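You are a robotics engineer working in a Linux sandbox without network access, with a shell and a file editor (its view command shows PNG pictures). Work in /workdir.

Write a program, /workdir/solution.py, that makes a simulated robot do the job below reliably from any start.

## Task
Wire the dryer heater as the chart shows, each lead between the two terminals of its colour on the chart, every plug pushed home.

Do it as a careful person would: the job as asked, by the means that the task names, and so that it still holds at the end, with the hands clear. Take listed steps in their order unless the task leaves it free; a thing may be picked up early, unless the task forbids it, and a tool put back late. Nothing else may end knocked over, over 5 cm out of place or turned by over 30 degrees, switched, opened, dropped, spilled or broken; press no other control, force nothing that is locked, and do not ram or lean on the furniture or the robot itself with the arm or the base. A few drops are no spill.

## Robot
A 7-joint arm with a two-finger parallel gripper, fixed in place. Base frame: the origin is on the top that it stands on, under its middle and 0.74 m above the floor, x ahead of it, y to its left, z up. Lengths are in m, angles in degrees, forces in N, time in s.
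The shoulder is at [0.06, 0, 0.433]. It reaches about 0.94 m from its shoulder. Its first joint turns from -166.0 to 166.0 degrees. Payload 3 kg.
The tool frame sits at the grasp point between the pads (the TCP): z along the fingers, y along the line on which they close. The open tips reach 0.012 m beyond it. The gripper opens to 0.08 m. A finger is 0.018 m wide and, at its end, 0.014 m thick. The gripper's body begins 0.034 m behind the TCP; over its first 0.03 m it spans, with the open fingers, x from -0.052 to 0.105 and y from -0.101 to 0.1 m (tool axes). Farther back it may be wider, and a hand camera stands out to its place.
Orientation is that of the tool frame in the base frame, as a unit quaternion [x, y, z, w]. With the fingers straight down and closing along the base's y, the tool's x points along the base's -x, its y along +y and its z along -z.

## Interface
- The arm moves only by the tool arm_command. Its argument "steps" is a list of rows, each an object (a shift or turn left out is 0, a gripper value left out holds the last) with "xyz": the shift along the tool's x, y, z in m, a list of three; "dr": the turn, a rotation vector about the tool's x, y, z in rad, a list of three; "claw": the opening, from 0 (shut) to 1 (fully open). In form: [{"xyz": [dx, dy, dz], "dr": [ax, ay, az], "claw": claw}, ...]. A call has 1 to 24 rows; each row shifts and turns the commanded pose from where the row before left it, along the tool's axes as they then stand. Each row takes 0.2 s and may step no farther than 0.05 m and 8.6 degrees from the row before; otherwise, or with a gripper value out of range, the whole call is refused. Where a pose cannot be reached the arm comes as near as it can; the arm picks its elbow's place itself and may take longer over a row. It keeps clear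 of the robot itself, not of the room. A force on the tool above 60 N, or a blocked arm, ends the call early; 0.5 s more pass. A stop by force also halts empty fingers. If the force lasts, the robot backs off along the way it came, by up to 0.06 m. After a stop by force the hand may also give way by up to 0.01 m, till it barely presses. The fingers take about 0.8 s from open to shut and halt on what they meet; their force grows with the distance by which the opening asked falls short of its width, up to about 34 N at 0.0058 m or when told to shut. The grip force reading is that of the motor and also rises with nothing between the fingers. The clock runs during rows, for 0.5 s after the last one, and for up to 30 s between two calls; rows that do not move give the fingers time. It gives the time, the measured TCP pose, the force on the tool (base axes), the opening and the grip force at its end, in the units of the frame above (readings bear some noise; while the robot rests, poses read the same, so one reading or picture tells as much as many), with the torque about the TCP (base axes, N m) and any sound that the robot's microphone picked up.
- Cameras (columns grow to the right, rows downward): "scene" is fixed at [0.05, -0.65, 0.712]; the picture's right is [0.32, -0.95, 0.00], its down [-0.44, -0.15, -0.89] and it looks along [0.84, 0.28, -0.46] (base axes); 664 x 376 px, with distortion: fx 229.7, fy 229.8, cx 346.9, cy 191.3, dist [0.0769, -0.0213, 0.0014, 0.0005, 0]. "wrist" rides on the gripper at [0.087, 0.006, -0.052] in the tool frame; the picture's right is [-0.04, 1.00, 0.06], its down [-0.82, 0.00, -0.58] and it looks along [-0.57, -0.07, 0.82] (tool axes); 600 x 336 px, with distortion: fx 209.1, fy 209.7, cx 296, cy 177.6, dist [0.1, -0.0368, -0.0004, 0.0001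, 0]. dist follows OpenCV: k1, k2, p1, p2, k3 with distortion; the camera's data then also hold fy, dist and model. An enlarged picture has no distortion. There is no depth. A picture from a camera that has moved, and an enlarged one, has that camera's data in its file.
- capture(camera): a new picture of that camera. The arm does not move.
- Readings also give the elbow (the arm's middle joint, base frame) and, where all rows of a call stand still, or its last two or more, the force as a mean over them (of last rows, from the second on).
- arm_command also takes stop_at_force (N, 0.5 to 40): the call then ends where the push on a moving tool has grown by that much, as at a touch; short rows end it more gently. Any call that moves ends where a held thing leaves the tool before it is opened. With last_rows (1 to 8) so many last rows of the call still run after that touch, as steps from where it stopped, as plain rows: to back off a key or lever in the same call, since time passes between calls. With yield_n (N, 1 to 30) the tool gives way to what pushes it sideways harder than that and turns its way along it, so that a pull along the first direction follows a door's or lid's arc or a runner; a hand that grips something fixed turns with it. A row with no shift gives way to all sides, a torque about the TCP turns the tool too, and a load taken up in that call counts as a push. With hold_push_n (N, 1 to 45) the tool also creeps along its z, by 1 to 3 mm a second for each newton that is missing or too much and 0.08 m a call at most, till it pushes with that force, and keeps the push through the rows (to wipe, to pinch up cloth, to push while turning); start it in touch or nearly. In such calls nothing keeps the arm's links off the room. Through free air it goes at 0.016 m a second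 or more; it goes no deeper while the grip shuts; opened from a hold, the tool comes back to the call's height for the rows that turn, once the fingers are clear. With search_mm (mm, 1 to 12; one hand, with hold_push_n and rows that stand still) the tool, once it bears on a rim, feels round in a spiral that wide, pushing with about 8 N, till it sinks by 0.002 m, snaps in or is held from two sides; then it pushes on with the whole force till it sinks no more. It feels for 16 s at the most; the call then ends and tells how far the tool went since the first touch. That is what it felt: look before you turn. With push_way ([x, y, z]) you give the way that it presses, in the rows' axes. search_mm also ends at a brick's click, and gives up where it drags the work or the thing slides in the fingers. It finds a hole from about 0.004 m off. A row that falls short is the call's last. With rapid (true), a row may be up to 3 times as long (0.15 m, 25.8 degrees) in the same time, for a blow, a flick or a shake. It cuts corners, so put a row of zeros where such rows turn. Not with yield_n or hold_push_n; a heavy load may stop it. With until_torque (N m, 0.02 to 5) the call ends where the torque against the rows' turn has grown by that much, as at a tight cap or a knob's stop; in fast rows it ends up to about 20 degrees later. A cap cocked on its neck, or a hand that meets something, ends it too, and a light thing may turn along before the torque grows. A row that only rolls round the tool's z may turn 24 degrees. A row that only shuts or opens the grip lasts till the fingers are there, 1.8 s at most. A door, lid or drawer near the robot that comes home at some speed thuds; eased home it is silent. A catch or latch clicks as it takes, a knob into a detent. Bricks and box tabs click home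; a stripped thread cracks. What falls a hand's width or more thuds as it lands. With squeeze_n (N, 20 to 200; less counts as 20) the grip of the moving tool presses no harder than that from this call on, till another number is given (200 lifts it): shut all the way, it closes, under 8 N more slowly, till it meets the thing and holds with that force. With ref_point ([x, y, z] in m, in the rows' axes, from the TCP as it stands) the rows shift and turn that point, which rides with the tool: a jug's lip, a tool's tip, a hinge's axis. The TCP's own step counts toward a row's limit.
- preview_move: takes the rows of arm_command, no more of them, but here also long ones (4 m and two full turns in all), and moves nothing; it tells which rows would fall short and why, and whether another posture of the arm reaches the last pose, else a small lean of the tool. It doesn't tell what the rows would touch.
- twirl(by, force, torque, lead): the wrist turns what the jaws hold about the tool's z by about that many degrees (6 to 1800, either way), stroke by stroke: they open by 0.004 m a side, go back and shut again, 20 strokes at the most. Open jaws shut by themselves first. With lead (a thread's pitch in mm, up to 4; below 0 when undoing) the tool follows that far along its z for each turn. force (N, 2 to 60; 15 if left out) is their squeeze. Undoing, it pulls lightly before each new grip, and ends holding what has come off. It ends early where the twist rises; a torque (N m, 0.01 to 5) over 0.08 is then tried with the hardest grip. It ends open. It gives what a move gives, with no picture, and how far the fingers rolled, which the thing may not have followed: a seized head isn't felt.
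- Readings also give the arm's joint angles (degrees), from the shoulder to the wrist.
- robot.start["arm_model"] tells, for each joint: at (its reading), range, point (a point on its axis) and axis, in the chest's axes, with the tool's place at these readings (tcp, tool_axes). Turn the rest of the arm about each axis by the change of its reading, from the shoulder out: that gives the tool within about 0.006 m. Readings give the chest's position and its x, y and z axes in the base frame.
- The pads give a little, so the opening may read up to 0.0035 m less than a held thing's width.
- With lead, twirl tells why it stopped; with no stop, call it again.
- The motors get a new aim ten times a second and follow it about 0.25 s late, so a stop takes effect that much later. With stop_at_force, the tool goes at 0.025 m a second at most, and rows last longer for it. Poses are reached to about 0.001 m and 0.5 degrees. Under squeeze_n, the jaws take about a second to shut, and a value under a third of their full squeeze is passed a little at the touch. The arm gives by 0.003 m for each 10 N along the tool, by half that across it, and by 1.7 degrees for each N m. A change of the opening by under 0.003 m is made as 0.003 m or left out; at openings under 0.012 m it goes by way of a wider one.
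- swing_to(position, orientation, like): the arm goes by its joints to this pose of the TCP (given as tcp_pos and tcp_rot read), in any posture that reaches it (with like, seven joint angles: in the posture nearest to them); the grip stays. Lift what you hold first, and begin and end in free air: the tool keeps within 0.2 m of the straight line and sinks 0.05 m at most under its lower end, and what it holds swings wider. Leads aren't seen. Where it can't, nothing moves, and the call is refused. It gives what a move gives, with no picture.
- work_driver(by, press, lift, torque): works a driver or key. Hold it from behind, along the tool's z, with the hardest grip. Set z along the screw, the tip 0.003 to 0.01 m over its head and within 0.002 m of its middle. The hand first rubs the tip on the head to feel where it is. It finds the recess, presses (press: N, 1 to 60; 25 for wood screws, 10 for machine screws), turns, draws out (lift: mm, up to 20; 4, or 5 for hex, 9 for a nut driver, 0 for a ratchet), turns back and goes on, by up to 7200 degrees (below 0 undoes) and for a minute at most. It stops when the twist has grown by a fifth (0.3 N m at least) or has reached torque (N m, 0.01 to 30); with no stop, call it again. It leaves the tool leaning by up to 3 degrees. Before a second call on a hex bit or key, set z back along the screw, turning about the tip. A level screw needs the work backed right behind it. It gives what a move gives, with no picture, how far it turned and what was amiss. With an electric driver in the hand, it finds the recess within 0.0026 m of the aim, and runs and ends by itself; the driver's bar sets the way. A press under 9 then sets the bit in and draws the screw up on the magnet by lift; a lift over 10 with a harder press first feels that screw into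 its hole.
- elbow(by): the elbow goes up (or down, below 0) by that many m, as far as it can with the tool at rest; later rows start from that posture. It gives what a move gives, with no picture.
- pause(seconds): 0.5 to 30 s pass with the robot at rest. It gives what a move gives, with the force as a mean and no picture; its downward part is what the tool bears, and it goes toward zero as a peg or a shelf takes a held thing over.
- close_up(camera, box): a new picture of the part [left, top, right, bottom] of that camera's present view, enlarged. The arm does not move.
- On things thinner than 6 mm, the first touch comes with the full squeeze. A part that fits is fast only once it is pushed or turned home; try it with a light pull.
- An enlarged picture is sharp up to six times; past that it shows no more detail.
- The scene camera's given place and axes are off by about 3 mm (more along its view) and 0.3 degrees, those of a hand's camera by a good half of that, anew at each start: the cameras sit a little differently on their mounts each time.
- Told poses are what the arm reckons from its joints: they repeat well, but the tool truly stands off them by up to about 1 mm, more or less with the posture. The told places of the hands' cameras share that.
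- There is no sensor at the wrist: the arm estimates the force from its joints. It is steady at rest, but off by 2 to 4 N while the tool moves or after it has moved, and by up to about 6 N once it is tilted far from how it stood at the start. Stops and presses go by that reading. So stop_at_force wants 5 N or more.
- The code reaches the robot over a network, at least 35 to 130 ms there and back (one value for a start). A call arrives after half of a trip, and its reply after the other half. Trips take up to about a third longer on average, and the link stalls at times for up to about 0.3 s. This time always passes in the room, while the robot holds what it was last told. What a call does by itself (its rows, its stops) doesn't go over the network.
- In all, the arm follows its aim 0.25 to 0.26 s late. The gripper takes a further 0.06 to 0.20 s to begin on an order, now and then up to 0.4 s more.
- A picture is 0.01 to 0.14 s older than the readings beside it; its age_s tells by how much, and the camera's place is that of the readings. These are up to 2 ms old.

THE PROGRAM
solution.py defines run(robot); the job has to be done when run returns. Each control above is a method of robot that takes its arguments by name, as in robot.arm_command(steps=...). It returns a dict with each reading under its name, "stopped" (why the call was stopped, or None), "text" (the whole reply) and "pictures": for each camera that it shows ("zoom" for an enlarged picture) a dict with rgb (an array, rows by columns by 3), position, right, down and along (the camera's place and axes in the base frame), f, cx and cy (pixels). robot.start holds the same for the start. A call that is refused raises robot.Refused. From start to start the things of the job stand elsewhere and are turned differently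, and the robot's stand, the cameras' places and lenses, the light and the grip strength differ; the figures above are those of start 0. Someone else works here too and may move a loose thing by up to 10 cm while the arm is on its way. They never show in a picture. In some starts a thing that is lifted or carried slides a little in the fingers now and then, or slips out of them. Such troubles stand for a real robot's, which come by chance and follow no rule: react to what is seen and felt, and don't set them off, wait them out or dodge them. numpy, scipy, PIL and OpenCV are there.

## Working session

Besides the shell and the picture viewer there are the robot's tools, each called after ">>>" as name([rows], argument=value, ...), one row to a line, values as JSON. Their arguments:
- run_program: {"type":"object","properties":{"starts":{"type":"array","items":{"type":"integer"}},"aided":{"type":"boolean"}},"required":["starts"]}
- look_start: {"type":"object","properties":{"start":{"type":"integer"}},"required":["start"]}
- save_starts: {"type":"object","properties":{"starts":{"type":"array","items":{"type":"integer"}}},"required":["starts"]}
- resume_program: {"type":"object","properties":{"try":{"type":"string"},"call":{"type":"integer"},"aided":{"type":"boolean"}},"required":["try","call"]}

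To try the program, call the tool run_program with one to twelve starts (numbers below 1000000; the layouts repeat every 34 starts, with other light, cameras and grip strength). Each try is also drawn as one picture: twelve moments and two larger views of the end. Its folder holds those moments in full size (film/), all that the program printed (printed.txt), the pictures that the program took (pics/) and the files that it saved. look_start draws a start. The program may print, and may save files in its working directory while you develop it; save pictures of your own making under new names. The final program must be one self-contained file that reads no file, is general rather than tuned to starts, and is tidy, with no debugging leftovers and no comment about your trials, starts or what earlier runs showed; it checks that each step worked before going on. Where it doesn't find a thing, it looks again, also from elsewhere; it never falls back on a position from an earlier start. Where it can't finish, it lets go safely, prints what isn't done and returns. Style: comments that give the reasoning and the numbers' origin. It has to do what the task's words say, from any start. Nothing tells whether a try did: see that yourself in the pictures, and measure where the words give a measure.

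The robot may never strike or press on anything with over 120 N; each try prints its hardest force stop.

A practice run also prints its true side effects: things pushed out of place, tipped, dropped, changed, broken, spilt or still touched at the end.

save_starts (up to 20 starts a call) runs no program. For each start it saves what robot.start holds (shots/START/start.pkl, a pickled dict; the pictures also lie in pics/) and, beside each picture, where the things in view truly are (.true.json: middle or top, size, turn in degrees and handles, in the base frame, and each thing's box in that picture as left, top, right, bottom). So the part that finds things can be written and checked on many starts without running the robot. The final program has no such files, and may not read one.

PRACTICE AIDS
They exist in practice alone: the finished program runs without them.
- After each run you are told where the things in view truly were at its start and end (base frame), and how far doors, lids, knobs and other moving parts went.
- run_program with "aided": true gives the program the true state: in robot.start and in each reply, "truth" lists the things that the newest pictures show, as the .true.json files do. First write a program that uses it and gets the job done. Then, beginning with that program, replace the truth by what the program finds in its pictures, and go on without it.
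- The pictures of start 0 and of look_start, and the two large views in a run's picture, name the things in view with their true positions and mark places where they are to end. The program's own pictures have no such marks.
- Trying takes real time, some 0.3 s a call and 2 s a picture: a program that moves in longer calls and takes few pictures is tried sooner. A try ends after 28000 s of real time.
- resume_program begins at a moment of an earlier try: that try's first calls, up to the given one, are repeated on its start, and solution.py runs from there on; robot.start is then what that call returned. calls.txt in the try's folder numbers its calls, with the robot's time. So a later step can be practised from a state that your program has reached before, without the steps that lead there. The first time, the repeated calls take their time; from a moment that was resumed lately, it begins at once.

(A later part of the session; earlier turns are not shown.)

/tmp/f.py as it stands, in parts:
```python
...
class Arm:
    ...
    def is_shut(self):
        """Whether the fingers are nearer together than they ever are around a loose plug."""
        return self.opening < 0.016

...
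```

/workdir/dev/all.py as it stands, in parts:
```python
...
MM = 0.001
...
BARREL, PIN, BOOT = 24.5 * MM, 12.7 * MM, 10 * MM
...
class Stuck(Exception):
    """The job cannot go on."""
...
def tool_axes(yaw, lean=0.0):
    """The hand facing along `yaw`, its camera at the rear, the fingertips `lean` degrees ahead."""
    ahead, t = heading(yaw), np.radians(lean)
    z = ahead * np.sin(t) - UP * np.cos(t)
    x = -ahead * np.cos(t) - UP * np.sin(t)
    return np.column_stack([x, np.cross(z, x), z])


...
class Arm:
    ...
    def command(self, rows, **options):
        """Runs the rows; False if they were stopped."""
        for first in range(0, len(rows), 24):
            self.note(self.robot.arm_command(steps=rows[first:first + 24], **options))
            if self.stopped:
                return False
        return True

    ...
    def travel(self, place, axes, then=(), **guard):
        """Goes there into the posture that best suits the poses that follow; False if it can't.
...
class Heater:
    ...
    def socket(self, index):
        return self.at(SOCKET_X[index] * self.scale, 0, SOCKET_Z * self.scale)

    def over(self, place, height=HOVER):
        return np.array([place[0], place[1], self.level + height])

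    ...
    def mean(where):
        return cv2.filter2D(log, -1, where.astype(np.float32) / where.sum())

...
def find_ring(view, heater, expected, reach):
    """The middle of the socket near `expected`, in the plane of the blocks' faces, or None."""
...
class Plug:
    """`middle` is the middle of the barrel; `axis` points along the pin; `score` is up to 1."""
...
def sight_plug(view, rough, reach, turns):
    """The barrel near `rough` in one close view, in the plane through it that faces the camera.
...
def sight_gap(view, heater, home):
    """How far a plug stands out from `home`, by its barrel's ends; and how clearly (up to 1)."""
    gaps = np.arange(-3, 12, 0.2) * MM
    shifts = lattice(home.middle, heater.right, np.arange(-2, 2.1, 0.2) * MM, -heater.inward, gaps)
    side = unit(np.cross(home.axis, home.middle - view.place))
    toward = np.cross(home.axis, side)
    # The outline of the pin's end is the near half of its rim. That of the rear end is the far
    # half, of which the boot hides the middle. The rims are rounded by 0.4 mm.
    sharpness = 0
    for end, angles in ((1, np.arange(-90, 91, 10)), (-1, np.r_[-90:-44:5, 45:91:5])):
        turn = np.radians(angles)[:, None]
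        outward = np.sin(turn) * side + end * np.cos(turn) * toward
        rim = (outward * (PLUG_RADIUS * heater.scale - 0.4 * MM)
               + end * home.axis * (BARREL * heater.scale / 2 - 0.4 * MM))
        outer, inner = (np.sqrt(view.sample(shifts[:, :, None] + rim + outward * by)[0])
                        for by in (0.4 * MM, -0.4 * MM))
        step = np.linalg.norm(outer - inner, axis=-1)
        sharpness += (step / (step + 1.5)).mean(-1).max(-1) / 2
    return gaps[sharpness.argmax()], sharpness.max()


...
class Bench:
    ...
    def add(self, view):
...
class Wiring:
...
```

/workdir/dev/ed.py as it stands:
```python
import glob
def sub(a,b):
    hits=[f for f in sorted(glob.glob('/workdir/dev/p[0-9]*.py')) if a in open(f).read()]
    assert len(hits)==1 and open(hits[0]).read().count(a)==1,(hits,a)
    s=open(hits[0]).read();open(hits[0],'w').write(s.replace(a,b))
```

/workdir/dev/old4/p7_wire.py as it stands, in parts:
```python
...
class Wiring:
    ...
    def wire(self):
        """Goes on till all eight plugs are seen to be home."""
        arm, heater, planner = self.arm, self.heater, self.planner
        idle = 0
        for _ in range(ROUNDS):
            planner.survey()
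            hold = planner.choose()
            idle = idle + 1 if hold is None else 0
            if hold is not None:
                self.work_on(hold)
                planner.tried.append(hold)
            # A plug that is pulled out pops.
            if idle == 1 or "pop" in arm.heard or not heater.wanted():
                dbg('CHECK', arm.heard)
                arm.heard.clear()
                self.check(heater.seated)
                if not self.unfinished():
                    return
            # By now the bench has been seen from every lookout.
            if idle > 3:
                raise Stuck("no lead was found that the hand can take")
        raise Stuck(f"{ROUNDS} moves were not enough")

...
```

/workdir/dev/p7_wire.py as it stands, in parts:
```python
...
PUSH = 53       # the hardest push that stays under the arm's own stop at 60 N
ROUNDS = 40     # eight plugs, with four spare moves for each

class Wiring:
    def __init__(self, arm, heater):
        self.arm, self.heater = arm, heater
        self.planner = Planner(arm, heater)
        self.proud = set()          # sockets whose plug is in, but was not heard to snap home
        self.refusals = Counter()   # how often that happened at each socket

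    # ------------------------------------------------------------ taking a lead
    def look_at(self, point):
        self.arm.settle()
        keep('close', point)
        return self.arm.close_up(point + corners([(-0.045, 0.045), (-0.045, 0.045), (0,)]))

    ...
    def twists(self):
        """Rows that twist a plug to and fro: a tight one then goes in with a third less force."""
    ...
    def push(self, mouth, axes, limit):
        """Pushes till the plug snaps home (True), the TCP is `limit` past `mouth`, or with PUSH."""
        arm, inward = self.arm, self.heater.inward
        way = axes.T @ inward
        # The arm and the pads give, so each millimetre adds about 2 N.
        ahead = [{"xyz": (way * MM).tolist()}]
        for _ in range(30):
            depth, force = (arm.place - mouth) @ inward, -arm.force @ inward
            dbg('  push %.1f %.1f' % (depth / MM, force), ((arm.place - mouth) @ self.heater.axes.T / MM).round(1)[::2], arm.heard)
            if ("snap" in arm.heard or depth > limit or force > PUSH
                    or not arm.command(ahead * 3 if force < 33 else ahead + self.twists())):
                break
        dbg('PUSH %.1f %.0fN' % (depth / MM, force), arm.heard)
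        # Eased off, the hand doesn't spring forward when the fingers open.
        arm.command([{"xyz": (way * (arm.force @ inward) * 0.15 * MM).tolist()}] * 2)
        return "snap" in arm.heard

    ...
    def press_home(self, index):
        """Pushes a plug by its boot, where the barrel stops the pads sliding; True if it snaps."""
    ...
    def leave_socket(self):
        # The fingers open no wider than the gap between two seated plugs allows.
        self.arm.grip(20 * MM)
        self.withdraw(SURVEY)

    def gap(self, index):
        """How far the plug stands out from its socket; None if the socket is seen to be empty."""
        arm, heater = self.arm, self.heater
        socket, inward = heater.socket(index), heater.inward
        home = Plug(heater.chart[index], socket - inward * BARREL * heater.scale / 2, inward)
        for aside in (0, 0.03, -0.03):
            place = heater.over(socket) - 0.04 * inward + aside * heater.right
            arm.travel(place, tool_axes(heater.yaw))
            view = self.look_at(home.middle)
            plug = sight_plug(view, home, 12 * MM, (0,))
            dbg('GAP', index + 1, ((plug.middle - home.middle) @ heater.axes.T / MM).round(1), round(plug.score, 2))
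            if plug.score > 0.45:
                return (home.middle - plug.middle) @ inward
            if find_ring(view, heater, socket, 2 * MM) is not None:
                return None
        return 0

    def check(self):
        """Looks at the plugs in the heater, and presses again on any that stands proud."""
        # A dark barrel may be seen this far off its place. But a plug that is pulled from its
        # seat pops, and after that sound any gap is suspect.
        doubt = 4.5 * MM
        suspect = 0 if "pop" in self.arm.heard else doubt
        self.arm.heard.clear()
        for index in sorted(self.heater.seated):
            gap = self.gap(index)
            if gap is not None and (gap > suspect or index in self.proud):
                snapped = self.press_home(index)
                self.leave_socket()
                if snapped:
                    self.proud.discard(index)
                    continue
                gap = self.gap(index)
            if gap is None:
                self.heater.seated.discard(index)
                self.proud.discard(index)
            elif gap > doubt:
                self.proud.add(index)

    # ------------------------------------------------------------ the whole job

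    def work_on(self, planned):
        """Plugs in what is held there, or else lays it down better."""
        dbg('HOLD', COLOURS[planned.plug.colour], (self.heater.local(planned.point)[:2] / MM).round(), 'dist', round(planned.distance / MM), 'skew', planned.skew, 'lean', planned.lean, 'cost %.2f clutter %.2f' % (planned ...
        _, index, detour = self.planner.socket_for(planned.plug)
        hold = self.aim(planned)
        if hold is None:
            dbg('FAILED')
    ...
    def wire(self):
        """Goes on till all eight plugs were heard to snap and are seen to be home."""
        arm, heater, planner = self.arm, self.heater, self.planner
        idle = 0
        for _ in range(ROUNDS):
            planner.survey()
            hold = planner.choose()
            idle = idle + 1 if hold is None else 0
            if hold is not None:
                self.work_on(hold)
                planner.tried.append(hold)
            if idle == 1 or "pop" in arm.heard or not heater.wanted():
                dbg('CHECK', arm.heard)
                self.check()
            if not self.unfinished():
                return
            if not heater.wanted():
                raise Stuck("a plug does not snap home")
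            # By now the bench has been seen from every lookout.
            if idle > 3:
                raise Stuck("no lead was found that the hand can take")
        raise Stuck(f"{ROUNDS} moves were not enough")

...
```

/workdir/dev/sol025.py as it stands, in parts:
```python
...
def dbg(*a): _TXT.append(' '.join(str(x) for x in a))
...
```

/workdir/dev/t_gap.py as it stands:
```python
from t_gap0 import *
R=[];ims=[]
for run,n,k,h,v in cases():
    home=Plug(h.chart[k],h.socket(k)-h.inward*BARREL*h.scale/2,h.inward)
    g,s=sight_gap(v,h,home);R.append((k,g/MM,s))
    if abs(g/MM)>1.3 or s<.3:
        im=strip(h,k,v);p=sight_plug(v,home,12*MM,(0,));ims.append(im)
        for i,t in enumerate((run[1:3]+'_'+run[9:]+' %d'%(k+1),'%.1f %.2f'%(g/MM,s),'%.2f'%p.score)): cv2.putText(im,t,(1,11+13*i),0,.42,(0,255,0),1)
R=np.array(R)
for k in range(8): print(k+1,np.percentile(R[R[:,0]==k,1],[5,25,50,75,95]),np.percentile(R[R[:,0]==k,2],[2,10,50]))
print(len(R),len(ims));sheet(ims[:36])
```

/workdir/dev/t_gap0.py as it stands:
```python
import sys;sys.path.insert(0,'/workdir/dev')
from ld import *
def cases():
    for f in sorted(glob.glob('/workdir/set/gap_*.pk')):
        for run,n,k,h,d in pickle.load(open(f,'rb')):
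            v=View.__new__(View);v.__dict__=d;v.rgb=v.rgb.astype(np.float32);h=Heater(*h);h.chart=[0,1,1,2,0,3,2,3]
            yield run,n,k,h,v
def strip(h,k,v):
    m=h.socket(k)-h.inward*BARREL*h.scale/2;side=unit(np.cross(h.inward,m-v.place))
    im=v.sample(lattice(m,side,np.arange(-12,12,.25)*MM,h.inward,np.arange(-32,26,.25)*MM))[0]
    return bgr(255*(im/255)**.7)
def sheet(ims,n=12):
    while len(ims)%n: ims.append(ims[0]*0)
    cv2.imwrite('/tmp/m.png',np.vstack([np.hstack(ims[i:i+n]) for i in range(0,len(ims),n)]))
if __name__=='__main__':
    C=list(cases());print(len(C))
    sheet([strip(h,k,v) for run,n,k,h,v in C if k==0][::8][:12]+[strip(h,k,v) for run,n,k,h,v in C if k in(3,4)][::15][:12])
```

View /tmp/m.png

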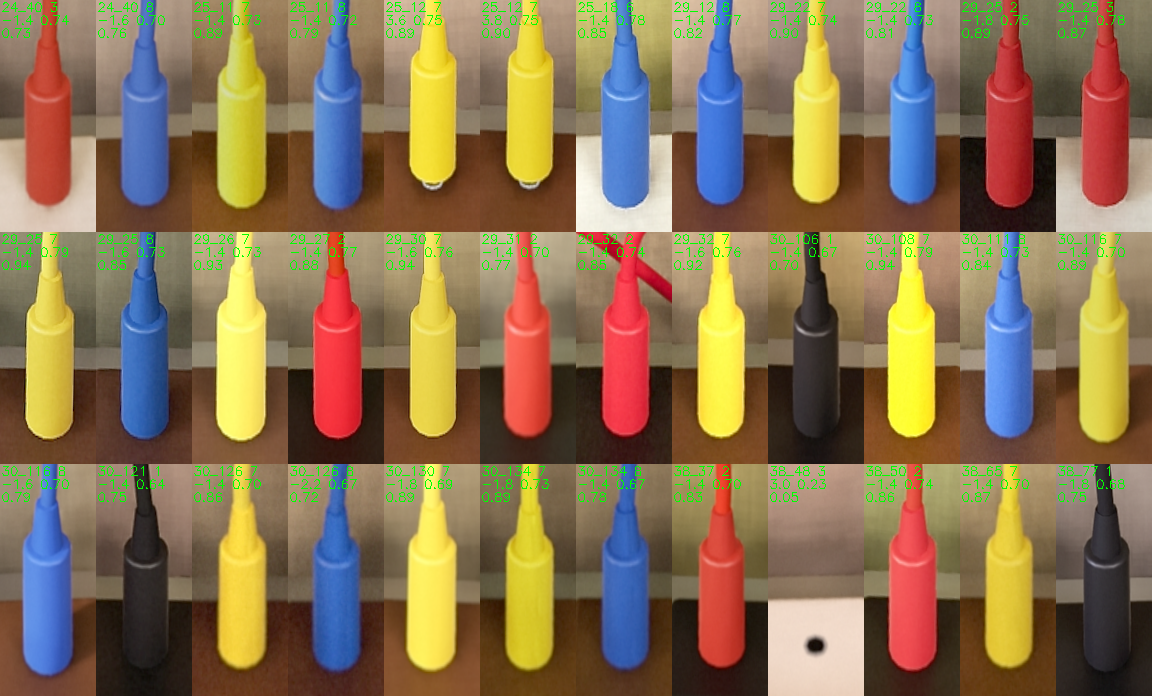

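```bash
cd /workdir/dev; sed -i 's/if abs(g\/MM)>1.3 or s<.3/if g\/MM>1.1 or s<.55/; s/R.append((k,g\/MM,s))/R.append((k,g\/MM,s,hash(run)%10**9,h.scale))/; s/^for k in range(8).*/M=np.array([np.median(R[R[:,3]==r[3],1]) for r in R]);print(np.sort(R[:,1]-M)[-16:],np.percentile(M,[0,5,50,95,100]),np.polyfit(R[:,4],M,1))/' t_gap.py; python3 t_gap.py
```

```text
[1.5 1.5 1.5 1.6 1.6 1.6 1.7 1.8 1.9 2.4 3.  3.4 4.3 4.4 4.6 6.7] [-1.3 -0.9 -0.7 -0.1  0.2] [-0.22 -0.38]
686 13
```

View /tmp/m.png

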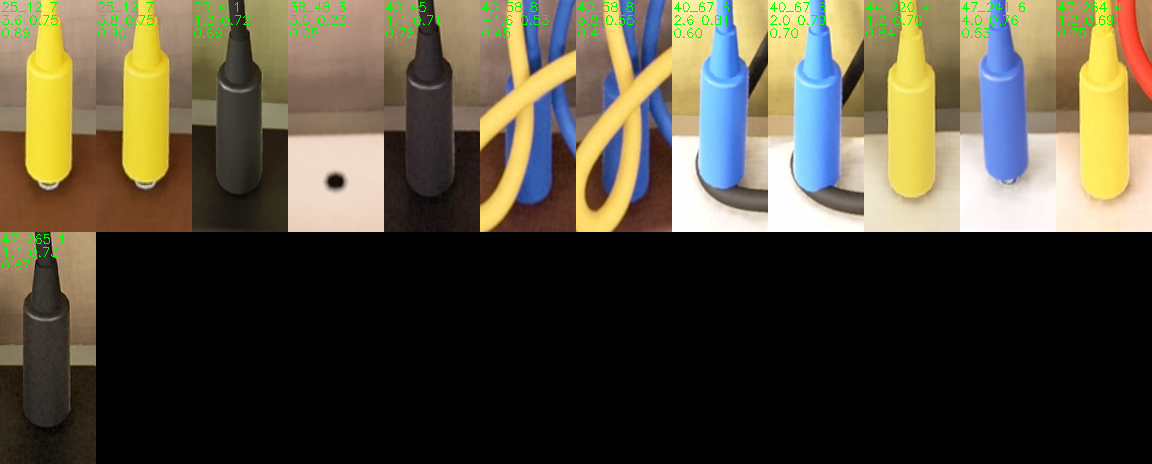

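```bash
cd /workdir/dev; cat > t_gap2.py <<'E'
from t_gap0 import *
import re
R=[];cache={}
for run,n,k,h,v in cases():
    if len(sys.argv)>1 and run[:3] not in sys.argv: continue
    if run not in cache:
        d={};cur=None
        for l in open(f'/workdir/runs/{run}/dbg.txt'):
            if l.startswith('ENTER'): cur=int(l[6])-1;hist=[]
            if l.startswith('  push'): hist.append(float(l.split()[2]))
            if l.startswith('PUSH') and 'snap' in l: d[cur]=(float(l.split()[1]),hist[-1],len(hist))
        cache[run]=d
    if k not in cache[run]: continue
    home=Plug(h.chart[k],h.socket(k)-h.inward*BARREL*h.scale/2,h.inward)
    g,s=sight_gap(v,h,home)
    if s>.56: R.append((g/MM,*cache[run][k],k))
R=np.array(R)
for lo,hi in ((-3,-.9),(-.9,-.3),(-.3,.3),(.3,.7),(.7,1.1),(1.1,2),(2,9)):
    m=(R[:,0]>lo)&(R[:,0]<=hi)
    if m.any(): print(lo,hi,m.sum(),'depth',np.percentile(R[m,1],[25,50,75]),'force',np.percentile(R[m,2],[25,50,75]),np.bincount(R[m,4].astype(int),minlength=8))
E
python3 t_gap2.py
```

```text
-3 -0.9 200 depth [12.9 13.8 14.5] force [11.88 18.15 24.05] [20 50 14  2  8 17 49 40]
-0.9 -0.3 300 depth [12.9 13.7 14.2] force [10.85 16.3  21.88] [39 19 45 43 54 48 26 26]
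-0.3 0.3 121 depth [12.5 13.1 13.6] force [10.  15.2 19.5] [17 12 18 26 14 12  7 15]
0.3 0.7 36 depth [12.2  12.75 13.22] force [ 9.07 11.85 14.6 ] [4 3 6 7 8 4 1 3]
0.7 1.1 15 depth [12.25 12.7  13.4 ] force [ 8.6 11.  15.2] [2 1 3 4 2 2 0 1]
1.1 2 5 depth [12.6 13.  13.5] force [12.5 14.7 15.8] [3 0 0 2 0 0 0 0]
2 9 1 depth [13.9 13.9 13.9] force [4.8 4.8 4.8] [0 0 0 0 0 1 0 0]
```

```bash
cd /workdir/dev; python3 - <<'EOF'
from ed import sub
import re
s=open('p7_wire.py').read()
a=s.index('    def gap(self, index):');b=s.index('    # ------------------------------------------------------------ the whole job')
s=s[:a]+'''    def gap(self, index):
        """How far the plug stands out from its socket; None if the socket is seen to be empty."""
        arm, heater = self.arm, self.heater
        socket, inward = heater.socket(index), heater.inward
        home = Plug(heater.chart[index], socket - inward * BARREL * heater.scale / 2, inward)
        clearness = gap = 0
        for aside in (0, 0.03, -0.03):
            place = heater.over(socket) - 0.04 * inward + aside * heater.right
            arm.travel(place, tool_axes(heater.yaw))
            view = self.look_at(home.middle)
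            if sight_plug(view, home, 12 * MM, range(-6, 7, 2)).score > 0.45:
                clearness, gap = max((clearness, gap), sight_gap(view, heater, home))
            elif not clearness and find_ring(view, heater, socket, 2 * MM) is not None:
                dbg('EMPTY', index + 1)
                return None
            dbg('GAP', index + 1, '[0 %.1f 0] %.2f' % (gap / MM, clearness))
            # An outline in plain view scores over this; one that cords cross does not.
            if clearness > 0.58:
                break
        return gap

    def inspect(self):
        """Looks which plugs are still in the heater, and which of them stand proud."""
        self.arm.heard.clear()
        gaps = {index: self.gap(index) for index in sorted(self.heater.seated)}
        self.heater.seated = {index for index in gaps if gaps[index] is not None}
        # A gap is seen to within a millimetre.
        self.proud = {index for index in self.heater.seated if gaps[index] > MM}

    def check(self):
        """Presses proud plugs home: a tug on its cord can unseat a loose one without a sound."""
        self.inspect()
        for _ in range(3):
            if not self.proud:
                return
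            for index in sorted(self.proud):
                self.press_home(index)
                self.leave_socket()
            self.inspect()

'''+s[b:]
open('p7_wire.py','w').write(s)
sub('''    """How far a plug stands out from `home`, by its barrel's ends; and how clearly (up to 1)."""''','''    """How clearly (up to 1) a barrel's two ends are seen, and how far it stands out from `home`."""''')
sub('''    sharpness = 0
    for end,''','''    clearness = 0
    for end,''')
sub('''        sharpness += (step / (step + 1.5)).mean(-1).max(-1) / 2
    return gaps[sharpness.argmax()], sharpness.max()''','''        clearness += (step / (step + 1.5)).mean(-1).max(-1) / 2
    return clearness.max(), gaps[clearness.argmax()]''')
sub('''        self.proud = set()          # sockets whose plug is in, but was not heard to snap home
        self.refusals = Counter()   # how often that happened at each socket
''','''        self.proud = set()          # sockets whose plug is in, but not home
        self.refusals = Counter()   # how often a plug failed to snap at each socket
''')
sub('''        # Eased off, the hand doesn't spring forward when the fingers open.
''','''        # A light push leaves the plug up to 2 mm short of the bottom when it snaps.
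        if "snap" in arm.heard and force < LIGHT_PUSH:
            arm.command(ahead * 6)
            dbg('  bottom %.1f %.1f' % ((arm.place - mouth) @ inward / MM, -arm.force @ inward))
        # Eased off, the hand doesn't spring forward when the fingers open.
''')
sub('''            if ("snap" in arm.heard or depth > limit or force > PUSH
                    or not arm.command(ahead * 3 if force < 33 else ahead + self.twists())):
                break
''','''            rows = ahead * 3 if force < LIGHT_PUSH else ahead + self.twists()
            if "snap" in arm.heard or depth > limit or force > PUSH or not arm.command(rows):
                break
''')
sub('''ROUNDS = 40 ''','''LIGHT_PUSH = PUSH - 20
ROUNDS = 40 ''')
sub('''        """Goes on till all eight plugs were heard to snap and are seen to be home."""''','''        """Goes on till all eight plugs are seen to be home."""''')
sub('''"a plug does not snap home"''','''"a plug does not go home"''')
EOF
cd ..; sed -i "s/t=re.sub(r' g\\\\d:-?\[012\](\\\\.\\\\d)? 0/t=re.sub(r' g\\\\d:(-[012]\\\\.\\\\d|0\\\\.[0-4]) 0/" dev/tx; grep -n "CHECK')" dev/tx | tail -1; sed -i "s/|pop|PRESS'/|pop|PRESS|EMPTY| g[1-8]:'/" dev/ty; dev/rg 047_start241 352 380 | grep -v -E "^travel|preview" | cut -c1-100 | head -30; grep -n "^CARRY\|^HOVER\|^SURVEY" dev/p*.py
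```

```text
23:        if not full and t.startswith('CHECK'): t=re.sub(r' g\d:(-[012]\.\d|0\.[0-4]) 0\.[6-9]\d?\b',' .',t)
#352 arm_c 2 508.6 [0.632 -0.0153 0.0105] [-2.1 1.1 6.2] 0.0098 [-2 51 0 112 0 15 -30]
GRIP 0.0098
#354 arm_c 3 510.3 [0.6099 -0.0281 0.0107] [0.0 1.4 1.7] 0.0098 [-3 50 0 117 -1 12 -31]
#355 arm_c 3 513.6 [0.6095 -0.0269 0.0795] [0.0 5.3 -3.5] 0.0098 [-4 39 1 122 -1 17 -31]
#356 arm_c 1 514.4 [0.6098 -0.0274 0.0798] [-0.6 7.2 -1.8] 0.0098 [-4 39 1 122 -1 17 -31]
#358 arm_c 5 519.0 [0.5292 0.0054 0.0811] [4.8 2.3 -4.1] 0.0098 [-3 32 2 138 -13 7 -47] stopped in r
HELD BACK stopped in row 5: changed by as much as was asked; the commanded pose now lies on the row'
#360 arm_c 4 523.2 [0.6085 -0.0277 0.0795] [-0.7 3.2 -1.2] 0.0098 [-4 39 1 122 -2 18 -31]
LAY [ 58. -199.] -113
#361 arm_c 1 524.0 [0.6082 -0.0279 0.0797] [-0.7 3.8 -2.0] 0.0098 [-4 39 1 122 -2 18 -31]
#362 arm_c 1 524.7 [0.6085 -0.0278 0.0809] [0.1 3.1 -1.9] 0.0098 [-4 39 1 122 -2 18 -31]
#364 arm_c 6 526.3 [0.6055 -0.0335 0.0776] [0.0 4.8 -2.1] 0.0098 [-3 39 0 123 1 17 -24] stopped in r
HELD BACK stopped in row 3: changed by as much as was asked; the commanded pose now lies on the row'
#366 arm_c 2 527.3 [0.6094 -0.0294 0.0779] [-0.7 1.6 -1.2] 0.0098 [-4 39 1 122 -2 18 -31]
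#367 arm_c 13 530.5 [0.609 -0.0294 0.0175] [1.1 0.3 0.2] 0.0098 [-4 48 0 117 -2 14 -30]
#368 arm_c 2 531.7 [0.6089 -0.0276 0.018] [1.7 3.6 0.4] 0.0246 [-4 48 0 117 -2 13 -31]
#369 arm_c 3 534.7 [0.6086 -0.0273 0.0788] [0.7 6.2 -2.8] 0.0244 [-4 39 1 122 -2 18 -31]
#370 arm_c 2 537.1 [0.6071 -0.014 0.0758] [-1.1 26.0 -4.6] 0.0781 [-5 39 3 122 -2 19 -32]
#371 arm_c 2 539.1 [0.6045 -0.0073 0.0967] [1.4 11.8 -3.4] 0.079 [-6 36 4 123 -1 22 -34] stopped in 
SNAG 0
#373 arm_c 1 540.7 [0.6049 -0.009 0.086] [1.3 8.1 -1.9] 0.0792 [-5 38 3 123 -2 20 -33] stopped in ro
#375 arm_c 3 544.6 [0.5606 0.0565 0.0812] [0.4 2.3 0.0] 0.0798 [6 35 0 132 -2 12 -20]
#376 arm_c 2 547.0 [0.5603 0.0572 0.1246] [0.2 2.0 -1.1] 0.0798 [5 28 0 134 -2 17 -20]
#378 arm_c 6 553.5 [0.545 0.034 0.2692] [1.2 -0.3 0.5] 0.0798 [7 5 -1 139 -21 36 -43]
#380 arm_c 5 559.9 [0.5301 0.012 0.4119] [-2.0 2.3 0.2] 0.0798 [9 -11 0 135 -29 59 -73]
dev/p3_find.py:4:HOVER = 0.125       # TCP height over the bench at which the fingers clear the heater's lid
dev/p3_find.py:5:SURVEY = 0.305      # the same from which the camera takes in all the leads
dev/p3_find.py:6:CARRY = 0.08        # the same for the blocks and the plugs in them
```

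```bash
cd /workdir; cat > /tmp/x.py <<'EOF'

_ls=Wiring.leave_socket; _done=set(); _d=[3,5,7,10,4,4]
def _l(s):
    for k in s.heater.seated-_done:
        _done.add(k); p=s.arm.place; d=_d.pop(0)*MM
        while (p-s.arm.place)@s.heater.inward<d-.5*MM: s.arm.command([{"xyz": (s.arm.axes.T @ -s.heater.inward * MM).tolist()}])
    _ls(s)
    if len(_done)==4 and _d: _d.clear(); dbg('CHECK'); s.check(); raise Stuck('test')
Wiring.leave_socket=_l
EOF
dev/mkres 047_start241 "[]" "$(cat /tmp/x.py)"
```

```text
(no output)
```

>>> resume_program(try="047_start241", call=1)

```text
start 241: the program ran to its end; ended at 782 s after 493 calls; force stops 0; side effects: none; picture: runs/048_start241/film.png
truly, at the start (base frame, m): yellow lead middle [0.378, -0.053, 0.001]; yellow plug middle [0.336, 0.039, 0.004], turned 9.0 degrees; yellow plug middle [0.391, 0.048, 0.004], turned 9.0 degrees; black lead middle [0.493, -0.063, 0.001]; black plug middle [0.434, 0.02, 0.004], turned 19.0 degrees; black plug middle [0.487, 0.038, 0.004], turned 19.0 degrees; red lead middle [0.606, -0.088, 0.002]; red plug middle [0.585, 0.011, 0.004], turned -3.0 degrees; red plug middle [0.64, 0.007, 0.004], turned -4.0 degrees; blue lead middle [0.586, -0.009, 0.001]; blue plug middle [0.568, 0.091, 0.004], turned -6.0 degrees; blue plug middle [0.624, 0.085, 0.004], turned -6.0 degrees; wiring chart middle [0.602, 0.374, 0.138], turned -1.0 degrees
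truly, at the end (base frame, m): yellow lead middle [0.556, 0.015, 0.023]; yellow plug middle [0.611, 0.1, 0.038], turned -12.0 degrees; yellow plug middle [0.489, 0.089, 0.04], turned 9.0 degrees; black lead middle [0.603, -0.093, 0.002]; black plug middle [0.484, -0.009, 0.004], turned 51.0 degrees; black plug middle [0.721, -0.029, 0.004], turned -35.0 degrees; red lead middle [0.598, -0.123, 0.001]; red plug middle [0.537, -0.04, 0.004], turned 15.0 degrees; red plug middle [0.631, -0.014, 0.004], turned -5.0 degrees; blue lead middle [0.624, 0.014, 0.023]; blue plug middle [0.57, 0.102, 0.04], turned 8.0 degrees; blue plug middle [0.652, 0.114, 0.04], turned 9.0 degrees; wiring chart middle [0.602, 0.374, 0.138], turned -1.0 degrees
Stopped because test. Terminals still to be wired: [1, 2, 3, 5]
rounds 7
real 846 cpu 37
```

```bash
cd /workdir; dev/tx -v runs/048_start241 | sed 's/.*ENTER//' | cut -c1-400; grep bottom runs/048_start241/dbg.txt
```

```text
== 048_start241
 @4 red [57 -106] l-12 c3.12 z5.6 y-11 p-1.9 0.66 B 0 -12 0.0 T-1.1 -6.8 G9.8 LAY [-45 -152] 0 S |
 @38 black [-27 -97] d37 c3.39 CORD 0 -4 0.64 T-0.8 -2.4 G1.4 LAY [159 -191] 0 S |
 @72 yellow [-127 -73] d37 c2.29 CORD 0 -4 0.8 T-1 -2.6 G2.0 LAY [-88 -195] 6 S |
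 8 [0.3 1.8 0.6] SEARCH [-0.2 15 -1.3] it sank and PUSH 15.0 2N snap S |
 @163 blue [71 -88] d57 c-1.71 CORD 0 -2 0.79 T-1.1 -4.7 G1.7 LAY [47 -129] 46 S |
 6 [-0.2 11 -1] PUSH 14.3 5N snap S |
 4 [-0.1 9.7 0] PUSH 12.3 5N snap S |
 7 [-0.1 10.8 -0.4] PUSH 13.5 5N snap !349 pop |
 CHECK g4:8.2 0.64 g6:5.8 0.76 g7:0.0 0.00 g7:0.0 0.00 g7:0.0 0.00 g8:1.8 0.74 PRESS 0.005 PUSH 1.2 53N set() PRESS 0.0045 PUSH -1.5 54N set() PRESS 0.0039 PUSH -3.4 53N set() g4:0.0 0.62 g6:-0.6 0.75 g7:0.0 0.00 g7:0.0 0.00 g7:0.0 0.00 g8:-1.0 0.73 S END None 7 |
  bottom 15.0 11.6
  bottom 14.4 17.3
  bottom 13.2 16.7
  bottom 13.5 15.3
```

```bash
cd /workdir/dev; python3 - <<'EOF'
from ed import sub
sub('''        """How far the plug stands out from its socket; None if the socket is seen to be empty."""''','''        """How far the plug stands out from its socket; None if it has come out."""''')
sub('''range(-6, 7, 2)''','''range(-10, 11, 2)''')
sub('''            if clearness > 0.58:
                break
        return gap
''','''            if clearness > 0.58:
                break
        # A plug pops as it comes out, so without that sound an unseen one is just hidden by cords.
        return gap if clearness or "pop" not in arm.heard else None
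''')
sub('''        self.arm.heard.clear()
        gaps = {index: self.gap(index) for index in sorted(self.heater.seated)}
''','''        gaps = {index: self.gap(index) for index in sorted(self.heater.seated)}
        self.arm.heard.clear()
''')
EOF
cd ..; cat > /tmp/x.py <<'EOF'

_ls=Wiring.leave_socket; _done=set(); _d=[10,10,0,11]
def _l(s):
    for k in s.heater.seated-_done:
        _done.add(k); p=s.arm.place; d=(_d.pop(0) if _d else 0)*MM
        while (p-s.arm.place)@s.heater.inward<d-.5*MM: s.arm.command([{"xyz": (s.arm.axes.T @ -s.heater.inward * MM).tolist()}])
    _ls(s)
Wiring.leave_socket=_l
ROUNDS=18
EOF
dev/mkres 047_start241 "[]" "$(cat /tmp/x.py)"
```

```text
(no output)
```

>>> resume_program(try="047_start241", call=1)

```text
start 241: the program ran to its end; ended at 1272 s after 866 calls; force stops 0; side effects: none; picture: runs/049_start241/film.png
truly, at the start (base frame, m): yellow lead middle [0.378, -0.053, 0.001]; yellow plug middle [0.336, 0.039, 0.004], turned 9.0 degrees; yellow plug middle [0.391, 0.048, 0.004], turned 9.0 degrees; black lead middle [0.493, -0.063, 0.001]; black plug middle [0.434, 0.02, 0.004], turned 19.0 degrees; black plug middle [0.487, 0.038, 0.004], turned 19.0 degrees; red lead middle [0.606, -0.088, 0.002]; red plug middle [0.585, 0.011, 0.004], turned -3.0 degrees; red plug middle [0.64, 0.007, 0.004], turned -4.0 degrees; blue lead middle [0.586, -0.009, 0.001]; blue plug middle [0.568, 0.091, 0.004], turned -6.0 degrees; blue plug middle [0.624, 0.085, 0.004], turned -6.0 degrees; wiring chart middle [0.602, 0.374, 0.138], turned -1.0 degrees
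truly, at the end (base frame, m): yellow lead middle [0.585, 0.034, 0.035]; yellow plug middle [0.618, 0.108, 0.041], turned 7.0 degrees; yellow plug middle [0.489, 0.09, 0.04], turned 9.0 degrees; black lead middle [0.469, -0.004, 0.027]; black plug middle [0.374, 0.072, 0.04], turned 9.0 degrees; black plug middle [0.537, 0.097, 0.04], turned 8.0 degrees; red lead middle [0.448, -0.013, 0.024]; red plug middle [0.407, 0.077, 0.04], turned 9.0 degrees; red plug middle [0.455, 0.084, 0.04], turned 9.0 degrees; blue lead middle [0.625, 0.015, 0.019]; blue plug middle [0.57, 0.102, 0.04], turned 9.0 degrees; blue plug middle [0.652, 0.114, 0.04], turned 9.0 degrees; wiring chart middle [0.602, 0.374, 0.138], turned -1.0 degrees
All eight plugs are home.
rounds 16
real 1388 cpu 90
```

```bash
cd /workdir; dev/tx -v runs/049_start241 | sed -E 's/ (s|l|c|cl|y|p)-?[0-9.]+//g' | cut -c1-150
```

```text
== 049_start241
 @4 red [57 -106] z5.6 0.65 B 0 -12 0.0 T-1.3 -7.0 G9.8 LAY [-45 -152] 0 S |
 @38 blue [107 -40] z4.3 0.73 B 10 10 0.0 T-1.3 -5.6 G9.5 VIA 190 ENTER 8 [-0 11.1 -1.1] PUSH 13.9 5N snap !84 pop |
 CHECK {'snap', 'pop'} EMPTY 8 S |
 @100 blue [62 -32] z4.5 0.75 B -10 10 0.0 T-1.3 -5.7 G9.5 VIA -50 ENTER 6 [0 11.6 -0.8] PUSH 14.1 4N snap !146 pop |
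 CHECK {'snap', 'pop'} g6:3.4 0.51 g6:3.6 0.52 g6:3.6 0.52 PRESS 0.0 PUSH 5.1 -1N set() g6:3.0 0.43 g6:3.4 0.54 g6:3.4 0.54 PRESS 0.0 PUSH 4.1 -0N set
 @206 blue [119 -40] z4.3 0.71 B 20 10 0.0 T-1.2 -5.4 G9.5 VIA 190 ENTER 8 [-0.2 10.5 -0.2] PUSH 13.0 4N snap S |
 @251 blue [65 -81] d47 CORD 0 -2 0.79 T-1.3 -4.9 G1.4 LAY [70 -158] 69 S |
 @291 blue [26 -141] z6.6 0.71 T-1.1 -7.8 G9.8 ENTER 6 [0 10.9 0.6] PUSH 13.2 9N snap S |
 @334 black [-27 -97] d37 CORD 0 -4 0.65 T-0.9 -2.5 G1.7 LAY [20 -195] 3 S |
 @368 yellow [-126 -40] z4.5 0.85 B 0 10 0.0 T-1.2 -5.7 G9.5 ENTER 4 [-0.3 10.7 -0.2] PUSH 13.7 5N snap S |
 @419 yellow [-166 -48] z5.1 0.79 B -20 10 0.0 T-1.1 -6.2 G9.5 ENTER 7 [0.1 10.2 0.4] PUSH 13.0 7N snap !471 pop |
 CHECK {'snap', 'pop'} g4:-0.6 0.67 g6:-0.4 0.77 g7:0.0 0.00 g7:0.0 0.00 g7:0.0 0.00 g8:-1.0 0.73 S |
 @505 yellow [41 -100] d117 CORD 0 26 0.82 B 160 -20 1.37 T23.2 -8.4 G2.0 LAY [98 -123] 26 S S |
 @559 red [-49 -154] z5.6 0.73 T-1.1 -6.7 G9.5 ENTER 2 [-0.1 4.9 0.6] PUSH 12.1 3N snap S S |
 @606 yellow [86 -95] z9 0.67 B 30 10 0.0 T-1.3 -11.2 G10.1 ENTER 7 [-0.3 2.8 -0.8] SEARCH [0.2 6.6 -2.3] it sank and PUSH 17.4 45N snap S |
 @672 red [47 -160] d37 CORD 0 2 0.73 B 160 0 0.0 T-1.1 -8.7 G1.1 LAY [20 -198] 76 S |
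 @710 red [46 -184] z4.7 0.79 T-0.9 -5.6 G9.8 ENTER 3 [-0 11 -1.1] PUSH 14.3 5N snap S |
 @755 black [-78 -104] z5.4 0.86 B 0 0 0.11 T3 -2.4 G9.0 ENTER 1 [-0.1 11.4 0.3] PUSH 13.5 9N snap S |
 @798 black [22 -127] z5.4 0.85 B 20 0 0.0 T-1.2 -6.5 G9.5 ENTER 5 [-0.3 10.7 0.7] PUSH 12.9 5N snap |
 CHECK snap g1:-0.6 0.68 g2:-0.6 0.75 g3:-0.2 0.78 g4:-0.6 0.66 g5:-0.8 0.86 g6:-0.4 0.76 g7:-0.6 0.71 g8:-1.0 0.73 S END None 16 |
```

```bash
cd /workdir; cat runs/0{24,25,29,30,38,40,44,47}_*/dbg.txt | grep "^GRIP" | awk '$2<0.0016{print $2}' | sort -n | uniq -c | tr -s ' \n' ' '; cd dev; python3 - <<'EOF'
from ed import sub
sub('''    def settle(self):''','''    def is_empty(self):
        """Whether the fingers have met. A squeezed cord keeps them a millimetre or more apart."""
        return self.opening < 0.7 * MM

    def settle(self):''')
sub('''        return arm.opening > MM
''','''        return not arm.is_empty()
''')
sub('''arm.is_shut() and arm.opening > MM and''','''arm.is_shut() and not arm.is_empty() and''')
sub('''goal is not None and self.arm.opening > MM:''','''goal is not None and not self.arm.is_empty():''')
sub('''                self.press_home(index)
                self.leave_socket()
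            self.inspect()
''','''                self.press_home(index)
                # One that merely hangs from the socket's mouth has to be taken up anew.
                if self.arm.is_empty():
                    self.heater.seated.discard(index)
                self.leave_socket()
            self.inspect()
''')
EOF
cd ..; dev/final /tmp/f.py; dev/mk
```

```text
 10 0.0 2 0.0006 2 0.001 2 0.0011 1 0.0012 1 0.0013 8 0.0014 2 0.0015 1712 lines
```

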